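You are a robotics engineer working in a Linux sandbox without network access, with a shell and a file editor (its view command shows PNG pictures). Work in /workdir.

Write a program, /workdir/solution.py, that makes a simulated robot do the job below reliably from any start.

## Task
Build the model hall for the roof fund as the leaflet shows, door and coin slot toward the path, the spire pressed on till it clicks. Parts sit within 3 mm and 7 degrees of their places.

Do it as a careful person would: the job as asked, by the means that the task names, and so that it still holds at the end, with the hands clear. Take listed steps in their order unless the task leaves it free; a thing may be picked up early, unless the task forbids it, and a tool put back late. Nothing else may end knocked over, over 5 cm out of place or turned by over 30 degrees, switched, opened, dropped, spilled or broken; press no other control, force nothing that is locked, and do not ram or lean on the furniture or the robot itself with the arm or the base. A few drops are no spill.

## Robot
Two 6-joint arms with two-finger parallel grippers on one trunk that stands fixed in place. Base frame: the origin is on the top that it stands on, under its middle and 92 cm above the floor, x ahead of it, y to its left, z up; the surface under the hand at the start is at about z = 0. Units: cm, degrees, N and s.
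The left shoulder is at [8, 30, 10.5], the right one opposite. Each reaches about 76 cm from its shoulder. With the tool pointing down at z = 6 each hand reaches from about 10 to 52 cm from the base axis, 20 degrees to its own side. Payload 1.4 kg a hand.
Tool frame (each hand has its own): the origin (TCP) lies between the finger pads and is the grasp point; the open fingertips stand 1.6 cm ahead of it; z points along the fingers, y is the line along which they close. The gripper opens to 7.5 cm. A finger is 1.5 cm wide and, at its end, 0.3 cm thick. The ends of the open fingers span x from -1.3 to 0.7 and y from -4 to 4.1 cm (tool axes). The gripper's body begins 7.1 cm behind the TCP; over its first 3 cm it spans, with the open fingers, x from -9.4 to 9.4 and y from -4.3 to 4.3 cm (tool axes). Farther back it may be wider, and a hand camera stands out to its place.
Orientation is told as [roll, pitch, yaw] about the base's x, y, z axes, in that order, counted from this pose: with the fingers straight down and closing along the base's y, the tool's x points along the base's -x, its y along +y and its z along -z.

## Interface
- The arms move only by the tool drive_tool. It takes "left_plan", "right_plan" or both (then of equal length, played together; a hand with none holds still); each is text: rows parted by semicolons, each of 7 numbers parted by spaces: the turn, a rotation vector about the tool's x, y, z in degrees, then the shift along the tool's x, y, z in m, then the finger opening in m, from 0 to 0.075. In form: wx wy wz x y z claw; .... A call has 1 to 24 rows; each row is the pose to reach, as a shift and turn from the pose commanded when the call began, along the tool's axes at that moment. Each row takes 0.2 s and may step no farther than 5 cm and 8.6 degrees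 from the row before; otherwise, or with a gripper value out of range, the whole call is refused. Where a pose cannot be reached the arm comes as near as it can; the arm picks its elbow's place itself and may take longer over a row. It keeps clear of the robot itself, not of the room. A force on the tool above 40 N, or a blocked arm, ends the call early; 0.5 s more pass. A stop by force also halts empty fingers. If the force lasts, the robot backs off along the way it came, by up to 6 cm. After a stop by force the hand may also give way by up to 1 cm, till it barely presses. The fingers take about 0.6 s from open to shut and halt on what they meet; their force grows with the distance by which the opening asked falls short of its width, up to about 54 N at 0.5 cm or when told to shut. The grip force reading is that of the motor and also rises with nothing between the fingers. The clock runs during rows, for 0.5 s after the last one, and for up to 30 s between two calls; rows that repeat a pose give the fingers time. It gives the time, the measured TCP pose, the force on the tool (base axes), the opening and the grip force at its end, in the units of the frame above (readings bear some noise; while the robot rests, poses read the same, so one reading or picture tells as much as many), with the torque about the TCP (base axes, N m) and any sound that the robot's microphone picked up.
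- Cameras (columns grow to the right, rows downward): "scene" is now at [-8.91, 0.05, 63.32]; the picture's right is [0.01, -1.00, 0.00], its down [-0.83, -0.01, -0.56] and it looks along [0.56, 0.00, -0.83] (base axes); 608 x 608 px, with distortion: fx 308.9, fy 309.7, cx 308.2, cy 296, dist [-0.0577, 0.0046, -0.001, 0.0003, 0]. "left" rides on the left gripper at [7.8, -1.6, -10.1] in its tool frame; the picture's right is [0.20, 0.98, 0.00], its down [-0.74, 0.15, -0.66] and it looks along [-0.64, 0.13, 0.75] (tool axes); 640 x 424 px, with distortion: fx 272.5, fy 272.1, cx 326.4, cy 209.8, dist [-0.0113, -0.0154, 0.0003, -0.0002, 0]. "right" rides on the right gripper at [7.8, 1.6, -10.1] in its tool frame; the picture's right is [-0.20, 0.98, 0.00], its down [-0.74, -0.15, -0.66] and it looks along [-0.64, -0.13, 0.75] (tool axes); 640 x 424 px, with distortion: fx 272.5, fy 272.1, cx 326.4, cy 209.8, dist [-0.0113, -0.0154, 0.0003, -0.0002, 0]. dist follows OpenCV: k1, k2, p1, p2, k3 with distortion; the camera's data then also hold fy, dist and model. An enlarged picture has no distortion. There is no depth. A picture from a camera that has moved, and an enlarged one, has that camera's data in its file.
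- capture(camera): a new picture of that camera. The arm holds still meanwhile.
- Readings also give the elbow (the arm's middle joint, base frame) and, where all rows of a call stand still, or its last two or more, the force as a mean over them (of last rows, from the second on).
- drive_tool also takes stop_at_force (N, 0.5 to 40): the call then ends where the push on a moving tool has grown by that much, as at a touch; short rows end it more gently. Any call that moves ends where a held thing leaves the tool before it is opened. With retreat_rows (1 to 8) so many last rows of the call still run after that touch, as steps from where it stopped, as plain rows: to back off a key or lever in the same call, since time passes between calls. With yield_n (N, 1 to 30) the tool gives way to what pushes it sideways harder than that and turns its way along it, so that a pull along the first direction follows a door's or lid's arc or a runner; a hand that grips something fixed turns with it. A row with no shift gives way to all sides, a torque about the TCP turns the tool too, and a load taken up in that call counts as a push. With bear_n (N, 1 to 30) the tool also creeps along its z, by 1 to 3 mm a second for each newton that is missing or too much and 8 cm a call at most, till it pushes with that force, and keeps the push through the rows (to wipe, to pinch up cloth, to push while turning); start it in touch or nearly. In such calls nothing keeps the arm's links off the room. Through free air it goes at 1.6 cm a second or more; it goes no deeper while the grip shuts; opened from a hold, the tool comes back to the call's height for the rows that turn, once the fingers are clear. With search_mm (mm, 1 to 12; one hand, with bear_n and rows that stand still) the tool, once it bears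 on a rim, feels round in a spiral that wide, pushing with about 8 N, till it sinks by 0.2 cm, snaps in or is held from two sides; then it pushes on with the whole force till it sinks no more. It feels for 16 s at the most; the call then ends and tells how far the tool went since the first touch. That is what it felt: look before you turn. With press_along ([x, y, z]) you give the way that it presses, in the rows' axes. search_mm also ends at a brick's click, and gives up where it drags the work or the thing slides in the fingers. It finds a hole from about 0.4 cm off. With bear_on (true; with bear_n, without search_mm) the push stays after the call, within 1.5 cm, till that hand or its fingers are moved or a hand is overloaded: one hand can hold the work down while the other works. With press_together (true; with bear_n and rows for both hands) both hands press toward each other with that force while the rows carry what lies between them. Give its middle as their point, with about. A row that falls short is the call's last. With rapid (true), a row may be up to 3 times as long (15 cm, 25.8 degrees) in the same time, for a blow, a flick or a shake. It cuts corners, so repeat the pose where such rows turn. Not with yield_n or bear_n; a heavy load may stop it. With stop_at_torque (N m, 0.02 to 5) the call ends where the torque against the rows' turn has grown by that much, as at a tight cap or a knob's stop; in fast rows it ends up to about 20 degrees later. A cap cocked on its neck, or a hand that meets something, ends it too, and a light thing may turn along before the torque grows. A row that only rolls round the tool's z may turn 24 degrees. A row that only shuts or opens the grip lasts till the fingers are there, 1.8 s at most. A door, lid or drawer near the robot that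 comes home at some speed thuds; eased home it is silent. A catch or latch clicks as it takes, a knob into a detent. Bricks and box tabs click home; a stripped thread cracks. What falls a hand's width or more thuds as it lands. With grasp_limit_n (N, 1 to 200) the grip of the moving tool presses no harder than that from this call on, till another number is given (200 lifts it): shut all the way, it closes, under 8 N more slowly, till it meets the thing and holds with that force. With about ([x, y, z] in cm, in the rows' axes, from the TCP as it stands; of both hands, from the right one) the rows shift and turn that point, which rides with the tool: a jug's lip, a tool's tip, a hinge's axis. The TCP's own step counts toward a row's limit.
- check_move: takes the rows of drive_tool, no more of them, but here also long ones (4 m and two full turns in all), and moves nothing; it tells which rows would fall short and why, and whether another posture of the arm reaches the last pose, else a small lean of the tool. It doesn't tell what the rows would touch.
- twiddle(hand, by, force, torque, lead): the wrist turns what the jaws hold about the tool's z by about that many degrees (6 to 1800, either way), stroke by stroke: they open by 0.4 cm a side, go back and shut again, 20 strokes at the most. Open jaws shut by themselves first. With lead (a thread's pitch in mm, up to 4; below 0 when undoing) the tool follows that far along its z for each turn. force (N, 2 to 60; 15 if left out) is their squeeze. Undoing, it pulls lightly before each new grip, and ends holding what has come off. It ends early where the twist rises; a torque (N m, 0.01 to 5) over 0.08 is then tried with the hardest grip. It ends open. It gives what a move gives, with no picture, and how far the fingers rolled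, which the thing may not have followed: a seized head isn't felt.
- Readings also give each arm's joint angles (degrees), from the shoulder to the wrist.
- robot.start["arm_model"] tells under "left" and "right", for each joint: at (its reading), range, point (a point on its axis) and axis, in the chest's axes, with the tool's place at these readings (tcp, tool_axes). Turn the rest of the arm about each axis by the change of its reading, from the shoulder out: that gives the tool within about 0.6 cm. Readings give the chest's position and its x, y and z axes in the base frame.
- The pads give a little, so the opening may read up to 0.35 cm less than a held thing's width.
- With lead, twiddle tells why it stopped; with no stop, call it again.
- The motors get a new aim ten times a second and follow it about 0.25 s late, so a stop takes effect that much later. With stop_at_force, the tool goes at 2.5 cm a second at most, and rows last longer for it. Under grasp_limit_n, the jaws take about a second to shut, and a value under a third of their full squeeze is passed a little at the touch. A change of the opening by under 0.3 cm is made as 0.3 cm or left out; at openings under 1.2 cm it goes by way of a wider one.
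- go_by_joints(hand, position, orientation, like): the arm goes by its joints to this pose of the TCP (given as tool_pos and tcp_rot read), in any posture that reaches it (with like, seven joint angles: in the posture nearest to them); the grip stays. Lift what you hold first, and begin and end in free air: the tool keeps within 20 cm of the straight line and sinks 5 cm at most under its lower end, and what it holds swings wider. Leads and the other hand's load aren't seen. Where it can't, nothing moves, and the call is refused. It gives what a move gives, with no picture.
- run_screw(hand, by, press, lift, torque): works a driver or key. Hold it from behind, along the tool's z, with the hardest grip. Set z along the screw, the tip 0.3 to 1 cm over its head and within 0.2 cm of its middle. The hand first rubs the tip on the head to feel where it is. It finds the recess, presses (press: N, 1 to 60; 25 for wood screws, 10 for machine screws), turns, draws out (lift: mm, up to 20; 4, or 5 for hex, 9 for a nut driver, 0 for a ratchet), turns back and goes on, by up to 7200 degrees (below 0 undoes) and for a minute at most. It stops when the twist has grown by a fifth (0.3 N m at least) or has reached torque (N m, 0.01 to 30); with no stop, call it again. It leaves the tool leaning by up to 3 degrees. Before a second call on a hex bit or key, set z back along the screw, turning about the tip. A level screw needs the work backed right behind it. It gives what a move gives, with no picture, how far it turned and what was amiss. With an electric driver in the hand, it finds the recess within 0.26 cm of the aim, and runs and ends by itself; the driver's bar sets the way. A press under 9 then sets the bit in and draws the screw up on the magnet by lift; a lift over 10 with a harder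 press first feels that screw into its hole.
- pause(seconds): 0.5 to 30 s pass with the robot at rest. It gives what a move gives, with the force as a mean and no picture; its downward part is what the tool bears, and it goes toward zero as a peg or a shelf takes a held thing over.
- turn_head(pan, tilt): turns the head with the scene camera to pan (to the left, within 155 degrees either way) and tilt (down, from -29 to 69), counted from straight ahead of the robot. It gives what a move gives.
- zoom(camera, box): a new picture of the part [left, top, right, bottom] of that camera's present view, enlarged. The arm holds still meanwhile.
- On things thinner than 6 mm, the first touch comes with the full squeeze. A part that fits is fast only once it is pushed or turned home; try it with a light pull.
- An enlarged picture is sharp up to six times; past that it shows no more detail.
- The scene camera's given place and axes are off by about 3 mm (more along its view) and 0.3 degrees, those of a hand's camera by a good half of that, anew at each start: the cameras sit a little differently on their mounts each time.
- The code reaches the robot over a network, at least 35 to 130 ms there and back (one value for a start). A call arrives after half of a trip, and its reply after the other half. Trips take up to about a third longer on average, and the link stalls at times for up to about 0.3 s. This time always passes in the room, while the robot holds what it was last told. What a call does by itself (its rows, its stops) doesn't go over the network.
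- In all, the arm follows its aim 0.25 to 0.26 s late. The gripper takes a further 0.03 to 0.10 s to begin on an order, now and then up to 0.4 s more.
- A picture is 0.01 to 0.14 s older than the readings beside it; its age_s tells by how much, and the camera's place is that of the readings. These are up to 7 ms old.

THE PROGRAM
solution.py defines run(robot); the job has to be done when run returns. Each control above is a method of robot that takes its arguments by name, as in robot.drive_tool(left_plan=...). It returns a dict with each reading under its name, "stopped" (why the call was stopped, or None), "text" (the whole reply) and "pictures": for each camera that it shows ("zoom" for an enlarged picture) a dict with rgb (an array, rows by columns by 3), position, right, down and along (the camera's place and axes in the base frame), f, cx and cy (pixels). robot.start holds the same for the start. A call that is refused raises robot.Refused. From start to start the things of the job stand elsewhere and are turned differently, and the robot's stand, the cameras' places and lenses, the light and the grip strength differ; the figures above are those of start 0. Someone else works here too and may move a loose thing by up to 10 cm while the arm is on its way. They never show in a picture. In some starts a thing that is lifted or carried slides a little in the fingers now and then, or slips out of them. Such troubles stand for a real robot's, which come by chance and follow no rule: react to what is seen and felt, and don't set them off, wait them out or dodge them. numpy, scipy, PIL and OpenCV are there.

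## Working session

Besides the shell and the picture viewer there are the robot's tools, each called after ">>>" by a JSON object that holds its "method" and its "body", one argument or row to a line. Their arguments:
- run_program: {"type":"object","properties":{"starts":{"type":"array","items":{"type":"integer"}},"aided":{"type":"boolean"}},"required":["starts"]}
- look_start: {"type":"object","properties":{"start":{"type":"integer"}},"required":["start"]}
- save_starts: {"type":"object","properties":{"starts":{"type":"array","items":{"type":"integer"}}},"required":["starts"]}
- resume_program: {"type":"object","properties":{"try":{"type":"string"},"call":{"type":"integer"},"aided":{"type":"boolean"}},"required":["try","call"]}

Start 0 reads:
t: 0.0
left_tool_pos: [39.87, 29.32, 11.59]
left_tcp_rot: [-0.7, 0.4, 0.3]
left_contact_force: [0.5, -0.2, -0.1]
left_torque: [-0.01, -0.01, 0.02]
left_width: 7.5
left_grip_force: 0.1
left_joint angles: [0.6, 25.2, 0.0, 75.9, 79.3, 89.3, 1.0]
left_elbow: [19.2, 29.81, 34.38]
right_tool_pos: [39.83, -29.37, 12.34]
right_tcp_rot: [0.7, 0.7, -0.5]
right_contact_force: [-0.7, 0.5, 0.4]
right_torque: [0.05, -0.02, 0.01]
right_width: 7.5
right_grip_force: 0.1
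right_joint angles: [0.6, 25.5, 0.0, 73.7, 81.4, 89.3, 1.1]
right_elbow: [19.39, -29.91, 34.31]
chest position: [0.01, 0.0, 10.5]
chest axes: [[1.0, 0.0, 0.0], [0.0, 1.0, 0.0], [0.0, 0.0, 1.0]]
head pan, tilt: [0.4, 56.2]
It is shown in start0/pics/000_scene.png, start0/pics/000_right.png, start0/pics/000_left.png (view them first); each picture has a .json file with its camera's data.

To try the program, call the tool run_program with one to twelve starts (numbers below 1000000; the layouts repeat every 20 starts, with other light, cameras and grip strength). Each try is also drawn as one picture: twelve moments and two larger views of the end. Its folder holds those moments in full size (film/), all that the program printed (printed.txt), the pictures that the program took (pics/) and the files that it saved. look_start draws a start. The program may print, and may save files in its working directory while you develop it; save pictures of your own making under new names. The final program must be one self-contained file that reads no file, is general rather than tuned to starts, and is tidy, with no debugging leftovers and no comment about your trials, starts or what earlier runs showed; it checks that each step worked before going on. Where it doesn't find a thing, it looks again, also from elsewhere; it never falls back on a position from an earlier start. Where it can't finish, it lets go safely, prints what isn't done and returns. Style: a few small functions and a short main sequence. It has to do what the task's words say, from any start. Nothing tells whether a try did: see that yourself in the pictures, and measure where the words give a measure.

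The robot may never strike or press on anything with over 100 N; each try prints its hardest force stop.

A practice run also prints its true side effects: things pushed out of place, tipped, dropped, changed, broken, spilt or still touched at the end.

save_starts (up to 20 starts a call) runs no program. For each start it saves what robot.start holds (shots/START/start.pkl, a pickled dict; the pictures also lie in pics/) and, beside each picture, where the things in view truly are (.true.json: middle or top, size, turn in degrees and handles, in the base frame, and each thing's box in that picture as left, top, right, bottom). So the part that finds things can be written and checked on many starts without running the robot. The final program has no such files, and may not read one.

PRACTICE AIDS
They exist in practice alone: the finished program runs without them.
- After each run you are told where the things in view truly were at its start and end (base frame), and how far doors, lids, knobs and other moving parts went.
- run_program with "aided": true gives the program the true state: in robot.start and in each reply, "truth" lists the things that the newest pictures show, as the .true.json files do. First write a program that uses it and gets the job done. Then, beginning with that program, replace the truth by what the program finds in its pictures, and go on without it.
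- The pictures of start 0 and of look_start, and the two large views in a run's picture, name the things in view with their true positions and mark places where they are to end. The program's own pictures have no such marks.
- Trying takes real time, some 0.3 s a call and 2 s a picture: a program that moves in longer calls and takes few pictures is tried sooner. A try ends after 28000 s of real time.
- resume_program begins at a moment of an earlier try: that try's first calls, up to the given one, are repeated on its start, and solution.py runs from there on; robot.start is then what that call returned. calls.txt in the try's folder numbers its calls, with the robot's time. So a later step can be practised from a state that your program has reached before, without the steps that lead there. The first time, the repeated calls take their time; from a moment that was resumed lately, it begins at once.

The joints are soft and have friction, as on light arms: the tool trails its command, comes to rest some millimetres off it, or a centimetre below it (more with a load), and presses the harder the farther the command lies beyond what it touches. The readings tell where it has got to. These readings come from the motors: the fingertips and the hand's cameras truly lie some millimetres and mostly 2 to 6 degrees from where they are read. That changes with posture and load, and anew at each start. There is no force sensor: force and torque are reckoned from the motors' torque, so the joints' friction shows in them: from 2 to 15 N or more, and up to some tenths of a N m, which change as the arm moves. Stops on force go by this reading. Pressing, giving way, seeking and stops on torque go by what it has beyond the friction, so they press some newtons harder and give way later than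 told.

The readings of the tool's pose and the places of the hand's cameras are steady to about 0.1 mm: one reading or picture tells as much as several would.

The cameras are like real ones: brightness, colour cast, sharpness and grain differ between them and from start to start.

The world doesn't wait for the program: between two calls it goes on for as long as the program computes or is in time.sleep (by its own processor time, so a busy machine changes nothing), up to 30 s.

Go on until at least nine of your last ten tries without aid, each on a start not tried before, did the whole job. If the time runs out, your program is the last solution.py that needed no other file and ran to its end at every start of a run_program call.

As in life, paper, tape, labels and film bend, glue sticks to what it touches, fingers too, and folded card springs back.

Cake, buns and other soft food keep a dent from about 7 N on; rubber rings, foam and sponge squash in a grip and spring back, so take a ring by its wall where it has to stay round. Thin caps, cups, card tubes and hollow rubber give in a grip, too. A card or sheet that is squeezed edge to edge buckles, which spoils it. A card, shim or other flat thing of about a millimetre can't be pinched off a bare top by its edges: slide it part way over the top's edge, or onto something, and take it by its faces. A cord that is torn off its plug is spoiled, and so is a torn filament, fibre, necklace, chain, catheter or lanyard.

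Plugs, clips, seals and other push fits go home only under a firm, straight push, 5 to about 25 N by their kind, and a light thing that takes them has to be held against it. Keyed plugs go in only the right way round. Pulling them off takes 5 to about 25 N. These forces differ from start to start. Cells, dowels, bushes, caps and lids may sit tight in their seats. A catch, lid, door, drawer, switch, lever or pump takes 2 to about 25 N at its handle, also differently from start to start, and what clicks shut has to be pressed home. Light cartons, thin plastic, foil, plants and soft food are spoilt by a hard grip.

```bash
cd /workdir; ls -laR . | head -50; cat start0/pics/*.json; nproc; free -g; python3 -c "import cv2, scipy, numpy, sys; print(cv2.__version__, scipy.__version__, numpy.__version__, sys.version)"
```

```text
.:
total 16
drwxr-xr-x  4 agent agent 4096 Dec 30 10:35 .
drwxr-xr-x 22 root  root  4096 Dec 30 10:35 ..
drwxr-xr-x  2 agent agent 4096 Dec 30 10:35 pics
drwxr-xr-x  3 agent agent 4096 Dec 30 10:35 start0

./pics:
total 8
drwxr-xr-x 2 agent agent 4096 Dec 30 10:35 .
drwxr-xr-x 4 agent agent 4096 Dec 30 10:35 ..

./start0:
total 12
drwxr-xr-x 3 agent agent 4096 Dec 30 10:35 .
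drwxr-xr-x 4 agent agent 4096 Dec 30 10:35 ..
drwxr-xr-x 2 agent agent 4096 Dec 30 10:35 pics

./start0/pics:
total 1340
drwxr-xr-x 2 agent agent   4096 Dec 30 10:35 .
drwxr-xr-x 3 agent agent   4096 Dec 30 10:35 ..
-rw-r--r-- 1 agent agent    275 Jan  1  1970 000_left.json
-rw-r--r-- 1 agent agent 394527 Jan  1  1970 000_left.png
-rw-r--r-- 1 agent agent    275 Jan  1  1970 000_right.json
-rw-r--r-- 1 agent agent 372376 Jan  1  1970 000_right.png
-rw-r--r-- 1 agent agent    269 Jan  1  1970 000_scene.json
-rw-r--r-- 1 agent agent 578316 Jan  1  1970 000_scene.png
{"position": [32.18, 27.94, 21.6], "right": [-0.2077, 0.9781, -0.0114], "down": [0.7419, 0.1651, 0.6498], "along": [0.6376, 0.1266, -0.7599], "f": 272.5, "cx": 326.4, "cy": 209.8, "fy": 272.1, "dist": [-0.0113, -0.0154, 0.0003, -0.0002, 0], "model": "radial", "age_s": 0.099}{"position": [32.18, -27.82, 22.52], "right": [0.212, 0.9772, 0.0086], "down": [0.7444, -0.1671, 0.6464], "along": [0.6331, -0.1306, -0.763], "f": 272.5, "cx": 326.4, "cy": 209.8, "fy": 272.1, "dist": [-0.0113, -0.0154, 0.0003, -0.0002, 0], "model": "radial", "age_s": 0.098}{"position": [-8.91, 0.05, 63.32], "right": [0.0063, -1.0, 0.0], "down": [-0.8309, -0.0052, -0.5564], "along": [0.5564, 0.0035, -0.8309], "f": 308.9, "cx": 308.2, "cy": 296.0, "fy": 309.7, "dist": [-0.0577, 0.0046, -0.001, 0.0003, 0], "model": "radial", "age_s": 0.105}2
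               total        used        free      shared  buff/cache   available
Mem:               3           0           3           0           0           3
Swap:              0           0           0
4.12.0 1.16.1 2.3.5 3.13.15 (main, Aug  5 2026, 12:25:43) [GCC 15.3.0]
```

View /workdir/start0/pics/000_scene.png

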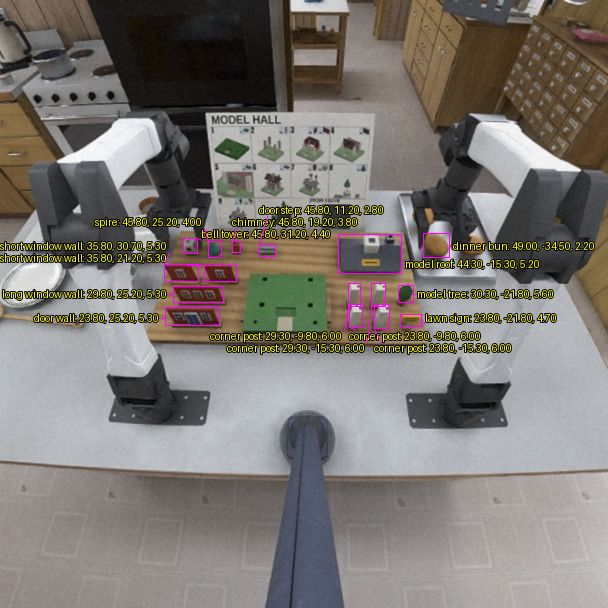

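View /workdir/start0/pics/000_right.png

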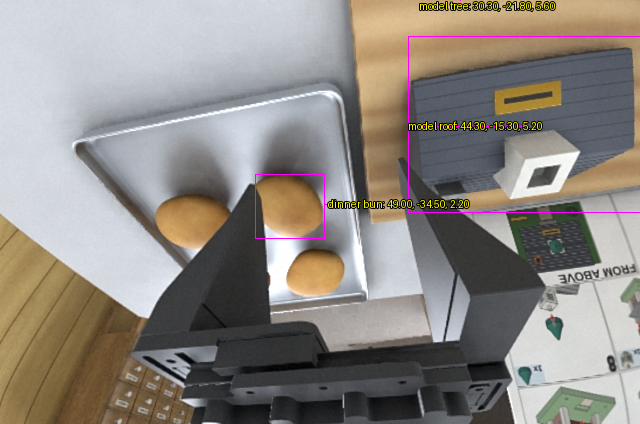

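View /workdir/start0/pics/000_left.png

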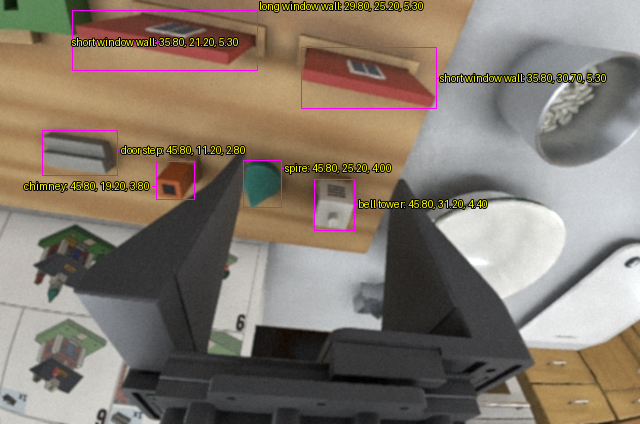

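>>> {"method": "save_starts", "body": {
  "starts": [0,1,2,3,4,5,6,7,8,9,10,11,12,13,14,15,16,17,18,19]
}}

```text
shots/0: start.pkl, pics/000_scene.true.json, pics/000_right.true.json, pics/000_left.true.json
shots/1: start.pkl, pics/000_scene.true.json, pics/000_right.true.json, pics/000_left.true.json
shots/2: start.pkl, pics/000_scene.true.json, pics/000_right.true.json, pics/000_left.true.json
shots/3: start.pkl, pics/000_scene.true.json, pics/000_right.true.json, pics/000_left.true.json
shots/4: start.pkl, pics/000_scene.true.json, pics/000_right.true.json, pics/000_left.true.json
shots/5: start.pkl, pics/000_scene.true.json, pics/000_right.true.json, pics/000_left.true.json
shots/6: start.pkl, pics/000_scene.true.json, pics/000_right.true.json, pics/000_left.true.json
shots/7: start.pkl, pics/000_scene.true.json, pics/000_right.true.json, pics/000_left.true.json
shots/8: start.pkl, pics/000_scene.true.json, pics/000_right.true.json, pics/000_left.true.json
shots/9: start.pkl, pics/000_scene.true.json, pics/000_right.true.json, pics/000_left.true.json
shots/10: start.pkl, pics/000_scene.true.json, pics/000_right.true.json, pics/000_left.true.json
shots/11: start.pkl, pics/000_scene.true.json, pics/000_right.true.json, pics/000_left.true.json
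shots/12: start.pkl, pics/000_scene.true.json, pics/000_right.true.json, pics/000_left.true.json
shots/13: start.pkl, pics/000_scene.true.json, pics/000_right.true.json, pics/000_left.true.json
shots/14: start.pkl, pics/000_scene.true.json, pics/000_right.true.json, pics/000_left.true.json
shots/15: start.pkl, pics/000_scene.true.json, pics/000_right.true.json, pics/000_left.true.json
shots/16: start.pkl, pics/000_scene.true.json, pics/000_right.true.json, pics/000_left.true.json
shots/17: start.pkl, pics/000_scene.true.json, pics/000_right.true.json, pics/000_left.true.json
shots/18: start.pkl, pics/000_scene.true.json, pics/000_right.true.json, pics/000_left.true.json
shots/19: start.pkl, pics/000_scene.true.json, pics/000_right.true.json, pics/000_left.true.json
```

>>> {"method": "look_start", "body": {
  "start": 1
}}

```text
t: 0.0
left_tool_pos: [39.81, 29.29, 11.3]
left_tcp_rot: [-0.8, 0.5, 0.4]
left_contact_force: [0.0, 0.5, -0.5]
left_torque: [0.0, 0.02, -0.01]
left_width: 7.49
left_grip_force: 0.0
left_joint angles: [0.7, 25.1, 0.0, 76.7, 78.7, 89.2, 1.1]
left_elbow: [19.19, 29.82, 34.39]
right_tool_pos: [39.89, -29.37, 12.12]
right_tcp_rot: [0.8, 1.0, -0.4]
right_contact_force: [-0.4, -0.6, -0.6]
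right_torque: [0.0, 0.02, 0.02]
right_width: 7.49
right_grip_force: 0.1
right_joint angles: [0.5, 25.9, 0.0, 73.7, 81.4, 89.2, 0.9]
right_elbow: [19.49, -29.91, 34.18]
chest position: [0.01, -0.01, 10.51]
chest axes: [[1.0, 0.0, 0.0], [0.0, 1.0, 0.0], [0.0, 0.0, 1.0]]
head pan, tilt: [-11.1, 45.5]
pictures: runs/002_start1/pics/000_scene.png, runs/002_start1/pics/000_right.png, runs/002_start1/pics/000_left.png
```

```bash
cd /workdir; cat shots/0/pics/000_scene.true.json; echo; python3 -c "
import pickle
s=pickle.load(open('shots/0/start.pkl','rb'))
for k,v in s.items():
    if k=='pictures':
        for c,p in v.items(): print(c,{a:(b if a!='rgb' else b.shape) for a,b in p.items()})
    else: print(repr(k),repr(v))
"
```

```text
{"time_s": 0.0, "things": [{"name": "corner post", "centre": [23.8, -9.8, 6.0], "size": [1.8, 1.8, 8.0], "yaw": -90.0, "tilt": 0, "foot_top_z": [2.0, 10.0], "box": [349, 304, 362, 327]}, {"name": "corner post", "centre": [23.8, -15.3, 6.0], "size": [1.8, 1.8, 8.0], "yaw": -90.0, "tilt": 0, "foot_top_z": [2.0, 10.0], "box": [374, 304, 389, 328]}, {"name": "corner post", "centre": [29.3, -9.8, 6.0], "size": [1.8, 1.8, 8.0], "yaw": -90.0, "tilt": 0, "foot_top_z": [2.0, 10.0], "box": [348, 283, 360, 306]}, {"name": "corner post", "centre": [29.3, -15.3, 6.0], "size": [1.8, 1.8, 8.0], "yaw": -90.0, "tilt": 0, "foot_top_z": [2.0, 10.0], "box": [371, 283, 385, 306]}, {"name": "door wall", "centre": [23.8, 25.2, 5.3], "size": [10.1, 0.8, 6.5], "yaw": -90.0, "tilt": 3, "foot_top_z": [2.0, 8.5], "box": [165, 307, 219, 325]}, {"name": "long window wall", "centre": [29.8, 25.2, 5.3], "size": [10.1, 0.5, 6.5], "yaw": -90.0, "tilt": 0, "foot_top_z": [2.0, 8.5], "box": [173, 286, 223, 302]}, {"name": "short window wall", "centre": [35.8, 21.2, 5.3], "size":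 [6.3, 0.5, 6.5], "yaw": -90.0, "tilt": 0, "foot_top_z": [2.0, 8.5], "box": [204, 265, 236, 281]}, {"name": "short window wall", "centre": [35.8, 30.7, 5.3], "size": [6.3, 0.5, 6.5], "yaw": -90.0, "tilt": 0, "foot_top_z": [2.0, 8.5], "box": [164, 264, 198, 281]}, {"name": "model roof", "centre": [44.3, -15.3, 5.2], "size": [15.0, 11.2, 6.4], "yaw": -90.0, "tilt": 0, "foot_top_z": [2.0, 8.4], "box": [338, 234, 401, 273]}, {"name": "bell tower", "centre": [45.8, 31.2, 4.4], "size": [2.6, 2.6, 4.7], "yaw": -90.0, "tilt": 0, "foot_top_z": [2.0, 6.7], "box": [183, 238, 197, 253]}, {"name": "chimney", "centre": [45.8, 19.2, 3.8], "size": [1.6, 1.6, 3.6], "yaw": -90.0, "tilt": 0, "foot_top_z": [2.0, 5.6], "box": [232, 241, 240, 252]}, {"name": "door step", "centre": [45.8, 11.2, 2.8], "size": [4.4, 2.2, 1.6], "yaw": -90.0, "tilt": 0, "foot_top_z": [2.0, 3.6], "box": [259, 245, 275, 256]}, {"name": "lawn sign", "centre": [23.8, -21.8, 4.7], "size": [4.0, 0.8, 5.3], "yaw": -90.0, "tilt": 0, "foot_top_z": [2.0, 7.3], "box": [400, 314, 421, 326]}, {"name": "model tree", "centre": [30.3, -21.8, 5.6], "size": [3.0, 3.0, 7.1], "yaw": -90.0, "tilt": 0, "foot_top_z": [2.0, 9.1], "box": [398, 285, 413, 302]}, {"name": "spire", "centre": [45.8, 25.2, 4.0], "size": [3.2, 3.2, 4.0], "yaw": -90.0, "tilt": 0, "foot_top_z": [2.0, 6.0], "box": [208, 241, 221, 257]}, {"name": "dinner bun", "centre": [49.0, -34.5, 2.2], "corners": [[45.6, -36.3, 2.2], [51.2, -37.4, 1.3], [51.9, -31.8, 2.5], [46.5, -31.8, 2.7]], "top_z": 4.4, "box": [423, 233, 449, 257]}]}
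'stopped' None
'text' 't: 0.0\nleft_tool_pos: [39.87, 29.32, 11.59]\nleft_tcp_rot: [-0.7, 0.4, 0.3]\nleft_contact_force: [0.5, -0.2, -0.1]\nleft_torque: [-0.01, -0.01, 0.02]\nleft_width: 7.5\nleft_grip_force: 0.1\nleft_joint angles: [0.6, 25.2, 0.0, 75.9, 79.3, 89.3, 1.0]\nleft_elbow: [19.2, 29.81, 34.38]\nright_tool_pos: [39.83, -29.37, 12.34]\nright_tcp_rot: [0.7, 0.7, -0.5]\nright_contact_force: [-0.7, 0.5, 0.4]\nright_torque: [0.05, -0.02, 0.01]\nright_width: 7.5\nright_grip_force: 0.1\nright_joint angles: [0.6, 25.5, 0.0, 73.7, 81.4, 89.3, 1.1]\nright_elbow: [19.39, -29.91, 34.31]\nchest position: [0.01, 0.0, 10.5]\nchest axes: [[1.0, 0.0, 0.0], [0.0, 1.0, 0.0], [0.0, 0.0, 1.0]]\nhead pan, tilt: [0.4, 56.2]'
't' 0.0
'left_tool_pos' [39.87, 29.32, 11.59]
'left_tcp_rot' [-0.7, 0.4, 0.3]
'left_contact_force' [0.5, -0.2, -0.1]
'left_torque' [-0.01, -0.01, 0.02]
'left_width' 7.5
'left_grip_force' 0.1
'left_joint angles' [0.6, 25.2, 0.0, 75.9, 79.3, 89.3, 1.0]
'left_elbow' [19.2, 29.81, 34.38]
'right_tool_pos' [39.83, -29.37, 12.34]
'right_tcp_rot' [0.7, 0.7, -0.5]
'right_contact_force' [-0.7, 0.5, 0.4]
'right_torque' [0.05, -0.02, 0.01]
'right_width' 7.5
'right_grip_force' 0.1
'right_joint angles' [0.6, 25.5, 0.0, 73.7, 81.4, 89.3, 1.1]
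'right_elbow' [19.39, -29.91, 34.31]
'chest position' [0.01, 0.0, 10.5]
'chest axes' [[1.0, 0.0, 0.0], [0.0, 1.0, 0.0], [0.0, 0.0, 1.0]]
'head pan, tilt' [0.4, 56.2]
scene {'position': array([-8.910e+00,  5.000e-02,  6.332e+01]), 'right': array([ 0.0063, -1.    ,  0.    ]), 'down': array([-0.8309, -0.0052, -0.5564]), 'along': array([ 0.5564,  0.0035, -0.8309]), 'f': 308.9, 'cx': 308.2, 'cy': 296.0, 'fy': 309.7, 'dist': array([-0.0577,  0.0046, -0.001 ,  0.0003,  0.    ]), 'model': 'radial', 'age_s': 0.105, 'rgb': (608, 608, 3)}
right {'position': array([ 32.18, -27.82,  22.52]), 'right': array([0.212 , 0.9772, 0.0086]), 'down': array([ 0.7444, -0.1671,  0.6464]), 'along': array([ 0.6331, -0.1306, -0.763 ]), 'f': 272.5, 'cx': 326.4, 'cy': 209.8, 'fy': 272.1, 'dist': array([-0.0113, -0.0154,  0.0003, -0.0002,  0.    ]), 'model': 'radial', 'age_s': 0.098, 'rgb': (424, 640, 3)}
left {'position': array([32.18, 27.94, 21.6 ]), 'right': array([-0.2077,  0.9781, -0.0114]), 'down': array([0.7419, 0.1651, 0.6498]), 'along': array([ 0.6376,  0.1266, -0.7599]), 'f': 272.5, 'cx': 326.4, 'cy': 209.8, 'fy': 272.1, 'dist': array([-0.0113, -0.0154,  0.0003, -0.0002,  0.    ]), 'model': 'radial', 'age_s': 0.099, 'rgb': (424, 640, 3)}
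'arm_model' {'left': {'at': [0.64, 25.17, 0.0, 75.89, 79.29, 89.29, 0.97], 'range': [[-148.0, 173.0], [-88.0, 118.0], [0.0, 0.0], [2.0, 175.0], [-88.0, 88.0], [2.0, 178.0], [-118.0, 118.0]], 'point': [[6.0, 30.0, -4.09], [8.0, 29.98, 0.0], [8.0, 29.98, 0.0], [19.23, 29.85, 23.9], [44.42, 29.57, 25.09], [48.33, 29.53, 17.66], [44.36, 29.53, 14.16]], 'axis': [[0.0, 0.0, -1.0], [0.0112, 0.9999, 0.0], [0.0, 0.0, 0.0], [0.0112, 0.9999, 0.0], [0.0112, 0.9999, 0.0], [0.9999, -0.0112, -0.0061], [0.0062, 0.0123, 0.9999]], 'slides': [False, False, False, False, False, False, False], 'tcp': [39.87, 29.34, 1.09], 'tool_axes': [[-1.0, -0.0058, 0.0063], [-0.0059, 0.9999, -0.0123], [-0.0062, -0.0123, -0.9999]]}, 'right': {'at': [0.6, 25.53, 0.0, 73.71, 81.42, 89.3, 1.07], 'range': [[-148.0, 173.0], [-88.0, 118.0], [0.0, 0.0], [2.0, 175.0], [-88.0, 88.0], [2.0, 178.0], [-118.0, 118.0]], 'point': [[6.0, -30.0, -4.09], [8.0, -29.98, 0.0], [8.0, -29.98, 0.0], [19.38, -29.86, 23.83], [44.52, -29.59, 25.82], [48.39, -29.56, 18.37], [44.4, -29.55, 14.89]], 'axis': [[0.0, 0.0, 1.0], [-0.0105, 0.9999, 0.0], [0.0, 0.0, 0.0], [-0.0105, 0.9999, 0.0], [-0.0105, 0.9999, 0.0], [-0.9999, -0.0105, 0.0114], [-0.0115, 0.0122, -0.9999]], 'slides': [False, False, False, False, False, False, False], 'tcp': [39.85, -29.36, 1.84], 'tool_axes': [[-0.9999, 0.0082, 0.0116], [0.0083, 0.9999, 0.0121], [-0.0115, 0.0122, -0.9999]]}}
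```

View /workdir/runs/002_start1/pics/000_scene.png

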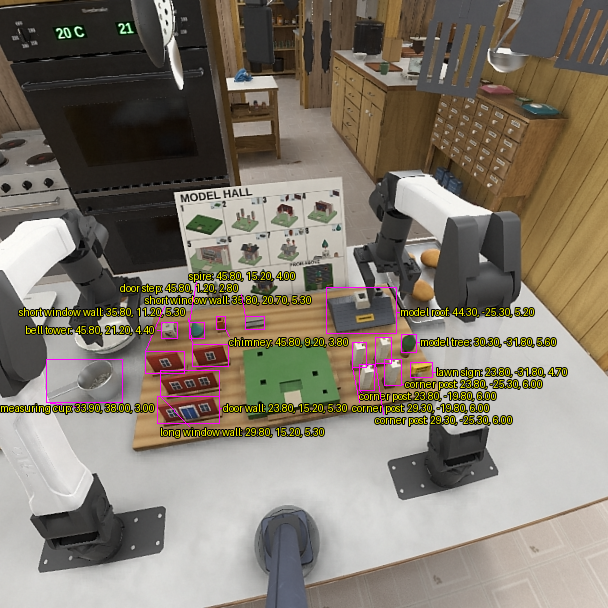

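```bash
cd /workdir; cat > tab.py <<'E'
import json,pickle,numpy as np
for i in range(20):
    s=pickle.load(open(f'shots/{i}/start.pkl','rb'))
    T={}
    for c in ['scene','left','right']:
        for t in json.load(open(f'shots/{i}/pics/000_{c}.true.json'))['things']:
            T[(t['name'],tuple(t['centre']))]=t
    print(i,s['head pan, tilt'],s['left_tool_pos'],s['right_tool_pos'],np.round(s['pictures']['scene']['position'],1), s['pictures']['scene']['f'], s['pictures']['left']['f'])
    print('   ','; '.join(f"{t['name'].replace('window','w').replace('corner ','').replace('model ','')} {t['centre'][0]},{t['centre'][1]},{t['centre'][2]} y{t.get('yaw')}" for t in T.values()))
E
python3 tab.py
python3 -c "
from PIL import Image
for k in range(2):
    M=Image.new('RGB',(5*400,2*400))
    for j in range(10):
        i=k*10+j
        M.paste(Image.open(f'shots/{i}/pics/000_scene.png').resize((400,400)),((j%5)*400,(j//5)*400))
    M.save(f'pics/all{k}.png')
"
```

```text
0 [0.4, 56.2] [39.87, 29.32, 11.59] [39.83, -29.37, 12.34] [-8.9  0.  63.3] 308.9 272.5
    post 23.8,-9.8,6.0 y-90.0; post 23.8,-15.3,6.0 y-90.0; post 29.3,-9.8,6.0 y-90.0; post 29.3,-15.3,6.0 y-90.0; door wall 23.8,25.2,5.3 y-90.0; long w wall 29.8,25.2,5.3 y-90.0; short w wall 35.8,21.2,5.3 y-90.0; short w wall 35.8,30.7,5.3 y-90.0; roof 44.3,-15.3,5.2 y-90.0; bell tower 45.8,31.2,4.4 y-90.0; chimney 45.8,19.2,3.8 y-90.0; door step 45.8,11.2,2.8 y-90.0; lawn sign 23.8,-21.8,4.7 y-90.0; tree 30.3,-21.8,5.6 y-90.0; spire 45.8,25.2,4.0 y-90.0; dinner bun 49.0,-34.5,2.2 yNone
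1 [-11.1, 45.5] [39.81, 29.29, 11.3] [39.89, -29.37, 12.12] [-8.1 -1.6 64.7] 328.7 272.5
    post 23.8,-19.8,6.0 y-90.0; post 23.8,-25.3,6.0 y-90.0; post 29.3,-19.8,6.0 y-90.0; post 29.3,-25.3,6.0 y-90.0; door wall 23.8,15.2,5.3 y-90.0; long w wall 29.8,15.2,5.3 y-90.0; short w wall 35.8,11.2,5.3 y-90.0; short w wall 35.8,20.7,5.3 y-90.0; roof 44.3,-25.3,5.2 y-90.0; bell tower 45.8,21.2,4.4 y-90.0; chimney 45.8,9.2,3.8 y-90.0; door step 45.8,1.2,2.8 y-90.0; lawn sign 23.8,-31.8,4.7 y-90.0; tree 30.3,-31.8,5.6 y-90.0; spire 45.8,15.2,4.0 y-90.0; measuring cup 33.9,38.0,3.0 y110.0
2 [10.4, 52.1] [39.71, 29.29, 11.21] [39.85, -29.37, 12.1] [-8.6  1.4 63.8] 301.6 272.5
    post 23.8,-9.8,6.0 y-90.0; post 23.8,-15.3,6.0 y-90.0; post 29.3,-9.8,6.0 y-90.0; post 29.3,-15.3,6.0 y-90.0; door wall 23.8,25.2,5.3 y-90.0; long w wall 29.8,25.2,5.3 y-90.0; short w wall 35.8,21.2,5.3 y-90.0; short w wall 35.8,30.7,5.3 y-90.0; roof 44.3,-15.3,5.2 y-90.0; bell tower 45.8,31.2,4.4 y-90.0; chimney 45.8,19.2,3.8 y-90.0; door step 45.8,11.2,2.8 y-90.0; lawn sign 23.8,-21.8,4.7 y-90.0; tree 30.3,-21.8,5.6 y-90.0; spire 45.8,25.2,4.0 y-90.0; dinner bun 49.0,-34.5,2.2 yNone
3 [-2.1, 51.8] [39.78, 29.33, 11.25] [39.9, -29.28, 12.11] [-8.5 -0.3 63.9] 321.7 272.5
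    post 23.8,-19.8,6.0 y-90.0; post 23.8,-25.3,6.0 y-90.0; post 29.3,-19.8,6.0 y-90.0; post 29.3,-25.3,6.0 y-90.0; door wall 23.8,15.2,5.3 y-90.0; long w wall 29.8,15.2,5.3 y-90.0; short w wall 35.8,11.2,5.3 y-90.0; short w wall 35.8,20.7,5.3 y-90.0; roof 44.3,-25.3,5.2 y-90.0; bell tower 45.8,21.2,4.4 y-90.0; chimney 45.8,9.2,3.8 y-90.0; door step 45.8,1.2,2.8 y-90.0; lawn sign 23.8,-31.8,4.7 y-90.0; tree 30.3,-31.8,5.6 y-90.0; spire 45.8,15.2,4.0 y-90.0; measuring cup 33.9,38.0,3.0 y110.0
4 [14.8, 50.0] [39.85, 29.36, 12.14] [39.81, -29.41, 12.16] [-8.6  2.  64.1] 275.0 272.5
    post 23.8,-4.8,6.0 y-90.0; post 23.8,-10.3,6.0 y-90.0; post 29.3,-4.8,6.0 y-90.0; post 29.3,-10.3,6.0 y-90.0; door wall 23.8,30.2,5.3 y-90.0; long w wall 29.8,30.2,5.3 y-90.0; short w wall 35.8,26.2,5.3 y-90.0; short w wall 35.8,35.7,5.3 y-90.0; roof 44.3,-10.3,5.2 y-90.0; bell tower 45.8,36.2,4.4 y-90.0; chimney 45.8,24.2,3.8 y-90.0; door step 45.8,16.2,2.8 y-90.0; lawn sign 23.8,-16.8,4.7 y-90.0; tree 30.3,-16.8,5.6 y-90.0; spire 45.8,30.2,4.0 y-90.0; dinner bun 49.0,-29.5,2.2 yNone
5 [-4.0, 60.2] [39.77, 29.34, 11.3] [39.81, -29.35, 12.14] [-9.4 -0.5 62.8] 348.1 272.5
    post 23.8,-19.8,6.0 y-90.0; post 23.8,-25.3,6.0 y-90.0; post 29.3,-19.8,6.0 y-90.0; post 29.3,-25.3,6.0 y-90.0; door wall 23.8,15.2,5.3 y-90.0; long w wall 29.8,15.2,5.3 y-90.0; short w wall 35.8,11.2,5.3 y-90.0; short w wall 35.8,20.7,5.3 y-90.0; roof 44.3,-25.3,5.2 y-90.0; bell tower 45.8,21.2,4.4 y-90.0; chimney 45.8,9.2,3.8 y-90.0; door step 45.8,1.2,2.8 y-90.0; lawn sign 23.8,-31.8,4.7 y-90.0; tree 30.3,-31.8,5.6 y-90.0; spire 45.8,15.2,4.0 y-90.0; measuring cup 33.9,38.0,3.0 y110.0
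6 [6.0, 59.0] [39.84, 29.3, 11.82] [39.64, -29.38, 12.56] [-9.2  0.7 63. ] 360.3 272.5
    post 23.8,-9.8,6.0 y-90.0; post 23.8,-15.3,6.0 y-90.0; post 29.3,-9.8,6.0 y-90.0; post 29.3,-15.3,6.0 y-90.0; door wall 23.8,25.2,5.3 y-90.0; long w wall 29.8,25.2,5.3 y-90.0; short w wall 35.8,21.2,5.3 y-90.0; short w wall 35.8,30.7,5.3 y-90.0; roof 44.3,-15.3,5.2 y-90.0; bell tower 45.8,31.2,4.4 y-90.0; chimney 45.8,19.2,3.8 y-90.0; door step 45.8,11.2,2.8 y-90.0; lawn sign 23.8,-21.8,4.7 y-90.0; tree 30.3,-21.8,5.6 y-90.0; spire 45.8,25.2,4.0 y-90.0; dinner bun 49.0,-34.5,2.2 yNone
7 [2.7, 53.7] [39.78, 29.32, 11.28] [39.78, -29.3, 12.19] [-8.7  0.3 63.6] 352.2 272.5
    post 23.8,-9.8,6.0 y-90.0; post 23.8,-15.3,6.0 y-90.0; post 29.3,-9.8,6.0 y-90.0; post 29.3,-15.3,6.0 y-90.0; door wall 23.8,25.2,5.3 y-90.0; long w wall 29.8,25.2,5.3 y-90.0; short w wall 35.8,21.2,5.3 y-90.0; short w wall 35.8,30.7,5.3 y-90.0; roof 44.3,-15.3,5.2 y-90.0; bell tower 45.8,31.2,4.4 y-90.0; chimney 45.8,19.2,3.8 y-90.0; door step 45.8,11.2,2.8 y-90.0; lawn sign 23.8,-21.8,4.7 y-90.0; tree 30.3,-21.8,5.6 y-90.0; spire 45.8,25.2,4.0 y-90.0; dinner bun 49.0,-34.5,2.2 yNone
8 [1.1, 45.8] [39.81, 29.29, 10.66] [39.84, -29.27, 12.66] [-7.9  0.2 64.7] 301.4 272.5
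    post 23.8,-9.8,6.0 y-90.0; post 23.8,-15.3,6.0 y-90.0; post 29.3,-9.8,6.0 y-90.0; post 29.3,-15.3,6.0 y-90.0; door wall 23.8,25.2,5.3 y-90.0; long w wall 29.8,25.2,5.3 y-90.0; short w wall 35.8,21.2,5.3 y-90.0; short w wall 35.8,30.7,5.3 y-90.0; roof 44.3,-15.3,5.2 y-90.0; bell tower 45.8,31.2,4.4 y-90.0; chimney 45.8,19.2,3.8 y-90.0; door step 45.8,11.2,2.8 y-90.0; lawn sign 23.8,-21.8,4.7 y-90.0; tree 30.3,-21.8,5.6 y-90.0; spire 45.8,25.2,4.0 y-90.0; dinner bun 49.0,-34.5,2.2 yNone
9 [12.8, 49.0] [39.8, 29.29, 11.3] [39.84, -29.39, 12.07] [-8.4  1.7 64.2] 320.9 272.5
    post 18.8,-4.8,6.0 y-90.0; post 18.8,-10.3,6.0 y-90.0; post 24.3,-4.8,6.0 y-90.0; post 24.3,-10.3,6.0 y-90.0; door wall 18.8,30.2,5.3 y-90.0; long w wall 24.8,30.2,5.3 y-90.0; short w wall 30.8,26.2,5.3 y-90.0; short w wall 30.8,35.7,5.3 y-90.0; roof 39.3,-10.3,5.2 y-90.0; bell tower 40.8,36.2,4.4 y-90.0; chimney 40.8,24.2,3.8 y-90.0; door step 40.8,16.2,2.8 y-90.0; lawn sign 18.8,-16.8,4.7 y-90.0; tree 25.3,-16.8,5.6 y-90.0; spire 40.8,30.2,4.0 y-90.0; dinner bun 44.0,-29.5,2.2 yNone
10 [5.4, 53.2] [39.85, 29.34, 11.03] [39.9, -29.41, 12.62] [-8.6  0.7 63.7] 308.6 272.5
    post 23.8,-9.8,6.0 y-90.0; post 23.8,-15.3,6.0 y-90.0; post 29.3,-9.8,6.0 y-90.0; post 29.3,-15.3,6.0 y-90.0; door wall 23.8,25.2,5.3 y-90.0; long w wall 29.8,25.2,5.3 y-90.0; short w wall 35.8,21.2,5.3 y-90.0; short w wall 35.8,30.7,5.3 y-90.0; roof 44.3,-15.3,5.2 y-90.0; bell tower 45.8,31.2,4.4 y-90.0; chimney 45.8,19.2,3.8 y-90.0; door step 45.8,11.2,2.8 y-90.0; lawn sign 23.8,-21.8,4.7 y-90.0; tree 30.3,-21.8,5.6 y-90.0; spire 45.8,25.2,4.0 y-90.0; dinner bun 49.0,-34.5,2.2 yNone
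11 [22.0, 57.6] [39.87, 29.34, 11.26] [39.89, -29.27, 12.14] [-9.6  2.6 63.1] 324.6 272.5
    post 18.8,0.2,6.0 y-90.0; post 18.8,-5.3,6.0 y-90.0; post 24.3,0.2,6.0 y-90.0; post 24.3,-5.3,6.0 y-90.0; door wall 18.8,35.2,5.3 y-90.0; long w wall 24.8,35.2,5.3 y-90.0; short w wall 30.8,31.2,5.3 y-90.0; short w wall 30.8,40.7,5.3 y-90.0; roof 39.3,-5.3,5.2 y-90.0; bell tower 40.8,41.2,4.4 y-90.0; chimney 40.8,29.2,3.8 y-90.0; door step 40.8,21.2,2.8 y-90.0; lawn sign 18.8,-11.8,4.7 y-90.0; tree 25.3,-11.8,5.6 y-90.0; spire 40.8,35.2,4.0 y-90.0; dinner bun 44.1,-34.1,2.4 yNone
12 [4.2, 60.2] [39.84, 29.28, 10.85] [39.89, -29.34, 12.06] [-9.4  0.5 62.8] 327.4 272.5
    post 23.8,-9.8,6.0 y-90.0; post 23.8,-15.3,6.0 y-90.0; post 29.3,-9.8,6.0 y-90.0; post 29.3,-15.3,6.0 y-90.0; door wall 23.8,25.2,5.3 y-90.0; long w wall 29.8,25.2,5.3 y-90.0; short w wall 35.8,21.2,5.3 y-90.0; short w wall 35.8,30.7,5.3 y-90.0; roof 44.3,-15.3,5.2 y-90.0; bell tower 45.8,31.2,4.4 y-90.0; chimney 45.8,19.2,3.8 y-90.0; door step 45.8,11.2,2.8 y-90.0; lawn sign 23.8,-21.8,4.7 y-90.0; tree 30.3,-21.8,5.6 y-90.0; spire 45.8,25.2,4.0 y-90.0; dinner bun 49.0,-34.5,2.2 yNone
13 [7.5, 56.1] [39.78, 29.38, 11.27] [39.83, -29.44, 12.11] [-9.   0.9 63.3] 289.2 272.5
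    post 23.8,-9.8,6.0 y-90.0; post 23.8,-15.3,6.0 y-90.0; post 29.3,-9.8,6.0 y-90.0; post 29.3,-15.3,6.0 y-90.0; door wall 23.8,25.2,5.3 y-90.0; long w wall 29.8,25.2,5.3 y-90.0; short w wall 35.8,21.2,5.3 y-90.0; short w wall 35.8,30.7,5.3 y-90.0; roof 44.3,-15.3,5.2 y-90.0; bell tower 45.8,31.2,4.4 y-90.0; chimney 45.8,19.2,3.8 y-90.0; door step 45.8,11.2,2.8 y-90.0; lawn sign 23.8,-21.8,4.7 y-90.0; tree 30.3,-21.8,5.6 y-90.0; spire 45.8,25.2,4.0 y-90.0; dinner bun 49.0,-34.5,2.2 yNone
14 [8.0, 57.3] [39.74, 29.34, 11.2] [39.83, -29.43, 12.09] [-9.1  1.  63.2] 307.2 272.5
    post 23.8,-9.8,6.0 y-90.0; post 23.8,-15.3,6.0 y-90.0; post 29.3,-9.8,6.0 y-90.0; post 29.3,-15.3,6.0 y-90.0; door wall 23.8,25.2,5.3 y-90.0; long w wall 29.8,25.2,5.3 y-90.0; short w wall 35.8,21.2,5.3 y-90.0; short w wall 35.8,30.7,5.3 y-90.0; roof 44.3,-15.3,5.2 y-90.0; bell tower 45.8,31.2,4.4 y-90.0; chimney 45.8,19.2,3.8 y-90.0; door step 45.8,11.2,2.8 y-90.0; lawn sign 23.8,-21.8,4.7 y-90.0; tree 30.3,-21.8,5.6 y-90.0; spire 45.8,25.2,4.0 y-90.0; dinner bun 49.0,-34.5,2.2 yNone
15 [2.2, 54.3] [39.85, 29.4, 11.28] [39.81, -29.37, 12.14] [-8.7  0.3 63.6] 358.2 272.5
    post 23.8,-9.8,6.0 y-90.0; post 23.8,-15.3,6.0 y-90.0; post 29.3,-9.8,6.0 y-90.0; post 29.3,-15.3,6.0 y-90.0; door wall 23.8,25.2,5.3 y-90.0; long w wall 29.8,25.2,5.3 y-90.0; short w wall 35.8,21.2,5.3 y-90.0; short w wall 35.8,30.7,5.3 y-90.0; roof 44.3,-15.3,5.2 y-90.0; bell tower 45.8,31.2,4.4 y-90.0; chimney 45.8,19.2,3.8 y-90.0; door step 45.8,11.2,2.8 y-90.0; lawn sign 23.8,-21.8,4.7 y-90.0; tree 30.3,-21.8,5.6 y-90.0; spire 45.8,25.2,4.0 y-90.0; dinner bun 49.0,-34.5,2.2 yNone
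16 [2.2, 57.4] [39.72, 29.22, 10.5] [39.85, -29.37, 12.05] [-9.   0.3 63.2] 302.4 272.5
    post 23.8,-9.8,6.0 y-90.0; post 23.8,-15.3,6.0 y-90.0; post 29.3,-9.8,6.0 y-90.0; post 29.3,-15.3,6.0 y-90.0; door wall 23.8,25.2,5.3 y-90.0; long w wall 29.8,25.2,5.3 y-90.0; short w wall 35.8,21.2,5.3 y-90.0; short w wall 35.8,30.7,5.3 y-90.0; roof 44.3,-15.3,5.2 y-90.0; bell tower 45.8,31.2,4.4 y-90.0; chimney 45.8,19.2,3.8 y-90.0; door step 45.8,11.2,2.8 y-90.0; lawn sign 23.8,-21.8,4.7 y-90.0; tree 30.3,-21.8,5.6 y-90.0; spire 45.8,25.2,4.0 y-90.0; dinner bun 49.0,-34.5,2.2 yNone
17 [0.6, 48.9] [39.75, 29.33, 11.26] [39.83, -29.34, 12.1] [-8.2  0.1 64.3] 276.9 272.5
    post 23.8,-9.8,6.0 y-90.0; post 23.8,-15.3,6.0 y-90.0; post 29.3,-9.8,6.0 y-90.0; post 29.3,-15.3,6.0 y-90.0; door wall 23.8,25.2,5.3 y-90.0; long w wall 29.8,25.2,5.3 y-90.0; short w wall 35.8,21.2,5.3 y-90.0; short w wall 35.8,30.7,5.3 y-90.0; roof 44.3,-15.3,5.2 y-90.0; bell tower 45.8,31.2,4.4 y-90.0; chimney 45.8,19.2,3.8 y-90.0; door step 45.8,11.2,2.8 y-90.0; lawn sign 23.8,-21.8,4.7 y-90.0; tree 30.3,-21.8,5.6 y-90.0; spire 45.8,25.2,4.0 y-90.0; dinner bun 49.0,-34.5,2.2 yNone
18 [-1.1, 54.7] [39.51, 29.31, 12.09] [39.81, -29.31, 12.27] [-8.8 -0.1 63.5] 287.0 272.5
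    post 23.8,-9.8,6.0 y-90.0; post 23.8,-15.3,6.0 y-90.0; post 29.3,-9.8,6.0 y-90.0; post 29.3,-15.3,6.0 y-90.0; door wall 23.8,25.2,5.3 y-90.0; long w wall 29.8,25.2,5.3 y-90.0; short w wall 35.8,21.2,5.3 y-90.0; short w wall 35.8,30.7,5.3 y-90.0; roof 44.3,-15.3,5.2 y-90.0; bell tower 45.8,31.2,4.4 y-90.0; chimney 45.8,19.2,3.8 y-90.0; door step 45.8,11.2,2.8 y-90.0; lawn sign 23.8,-21.8,4.7 y-90.0; tree 30.3,-21.8,5.6 y-90.0; spire 45.8,25.2,4.0 y-90.0; dinner bun 49.0,-34.5,2.2 yNone
19 [3.3, 45.5] [39.75, 29.28, 11.26] [39.92, -29.38, 12.14] [-7.9  0.5 64.7] 349.8 272.5
    post 23.8,-9.8,6.0 y-90.0; post 23.8,-15.3,6.0 y-90.0; post 29.3,-9.8,6.0 y-90.0; post 29.3,-15.3,6.0 y-90.0; door wall 23.8,25.2,5.3 y-90.0; long w wall 29.8,25.2,5.3 y-90.0; short w wall 35.8,21.2,5.3 y-90.0; short w wall 35.8,30.7,5.3 y-90.0; roof 44.3,-15.3,5.2 y-90.0; bell tower 45.8,31.2,4.4 y-90.0; chimney 45.8,19.2,3.8 y-90.0; door step 45.8,11.2,2.8 y-90.0; lawn sign 23.8,-21.8,4.7 y-90.0; tree 30.3,-21.8,5.6 y-90.0; spire 45.8,25.2,4.0 y-90.0; dinner bun 49.0,-34.5,2.2 yNone
```

View /workdir/pics/all0.png

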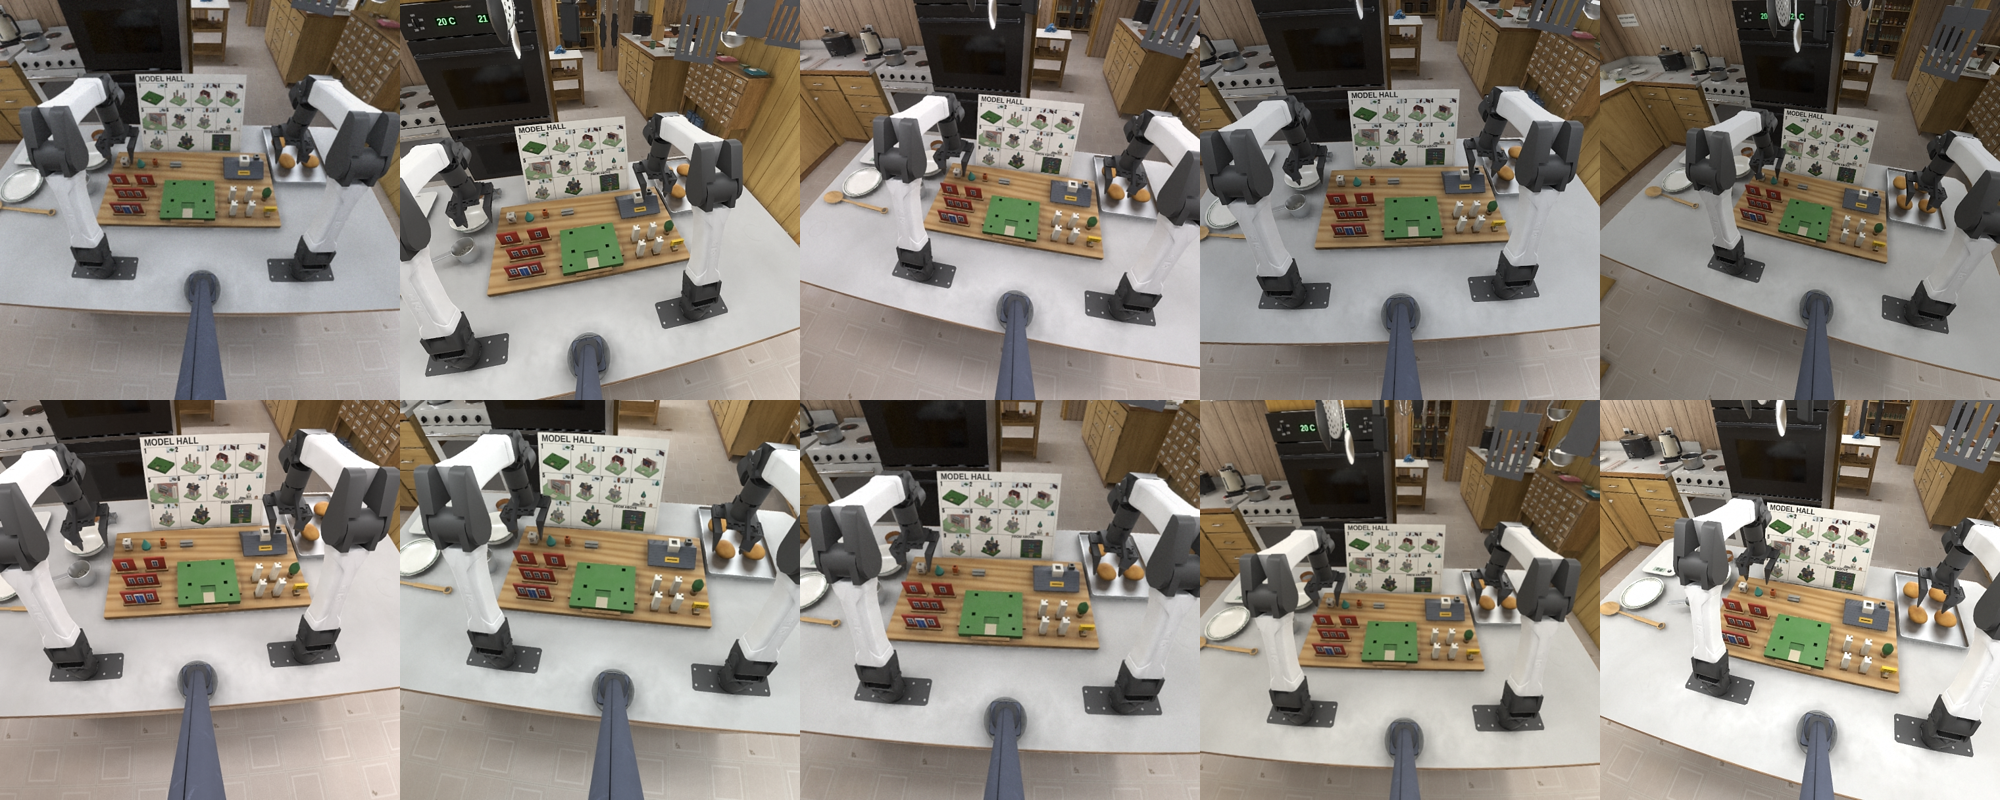

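```bash
cd /workdir; cat > solution.py <<'E'
import numpy as np
from PIL import Image
def run(robot):
    print(robot.start.keys())
    r=robot.turn_head(pan=0,tilt=45)
    print(r['text'])
    r=robot.capture(camera='scene')
    p=r['pictures']['scene']
    def px(P):
        d=np.array(P)-p['position']
        z=d@p['along']
        return p['cx']+p['f']*(d@p['right'])/z, p['cy']+p['f']*(d@p['down'])/z
    def z(P,h):
        u,v=px(P)
        r=robot.zoom(camera='scene',box=[int(u-h),int(v-h),int(u+h),int(v+h)])
        q=r['pictures']['zoom']
        print(r['text'][-300:], q['rgb'].shape,{k:v for k,v in q.items() if k!='rgb'})
    z([54,4,13],100)
    for y in (14,4,-6):
        for zz in (20,8):
            z([54,y,zz],42)
    z([28,5,3],50)
    z([28,25,3],50)
    z([27,-15,5],50)
    z([44,-15,5],50)
    z([45,22,3],50)
    print(robot.start.get('truth'))
E
```

```text
(no output)
```

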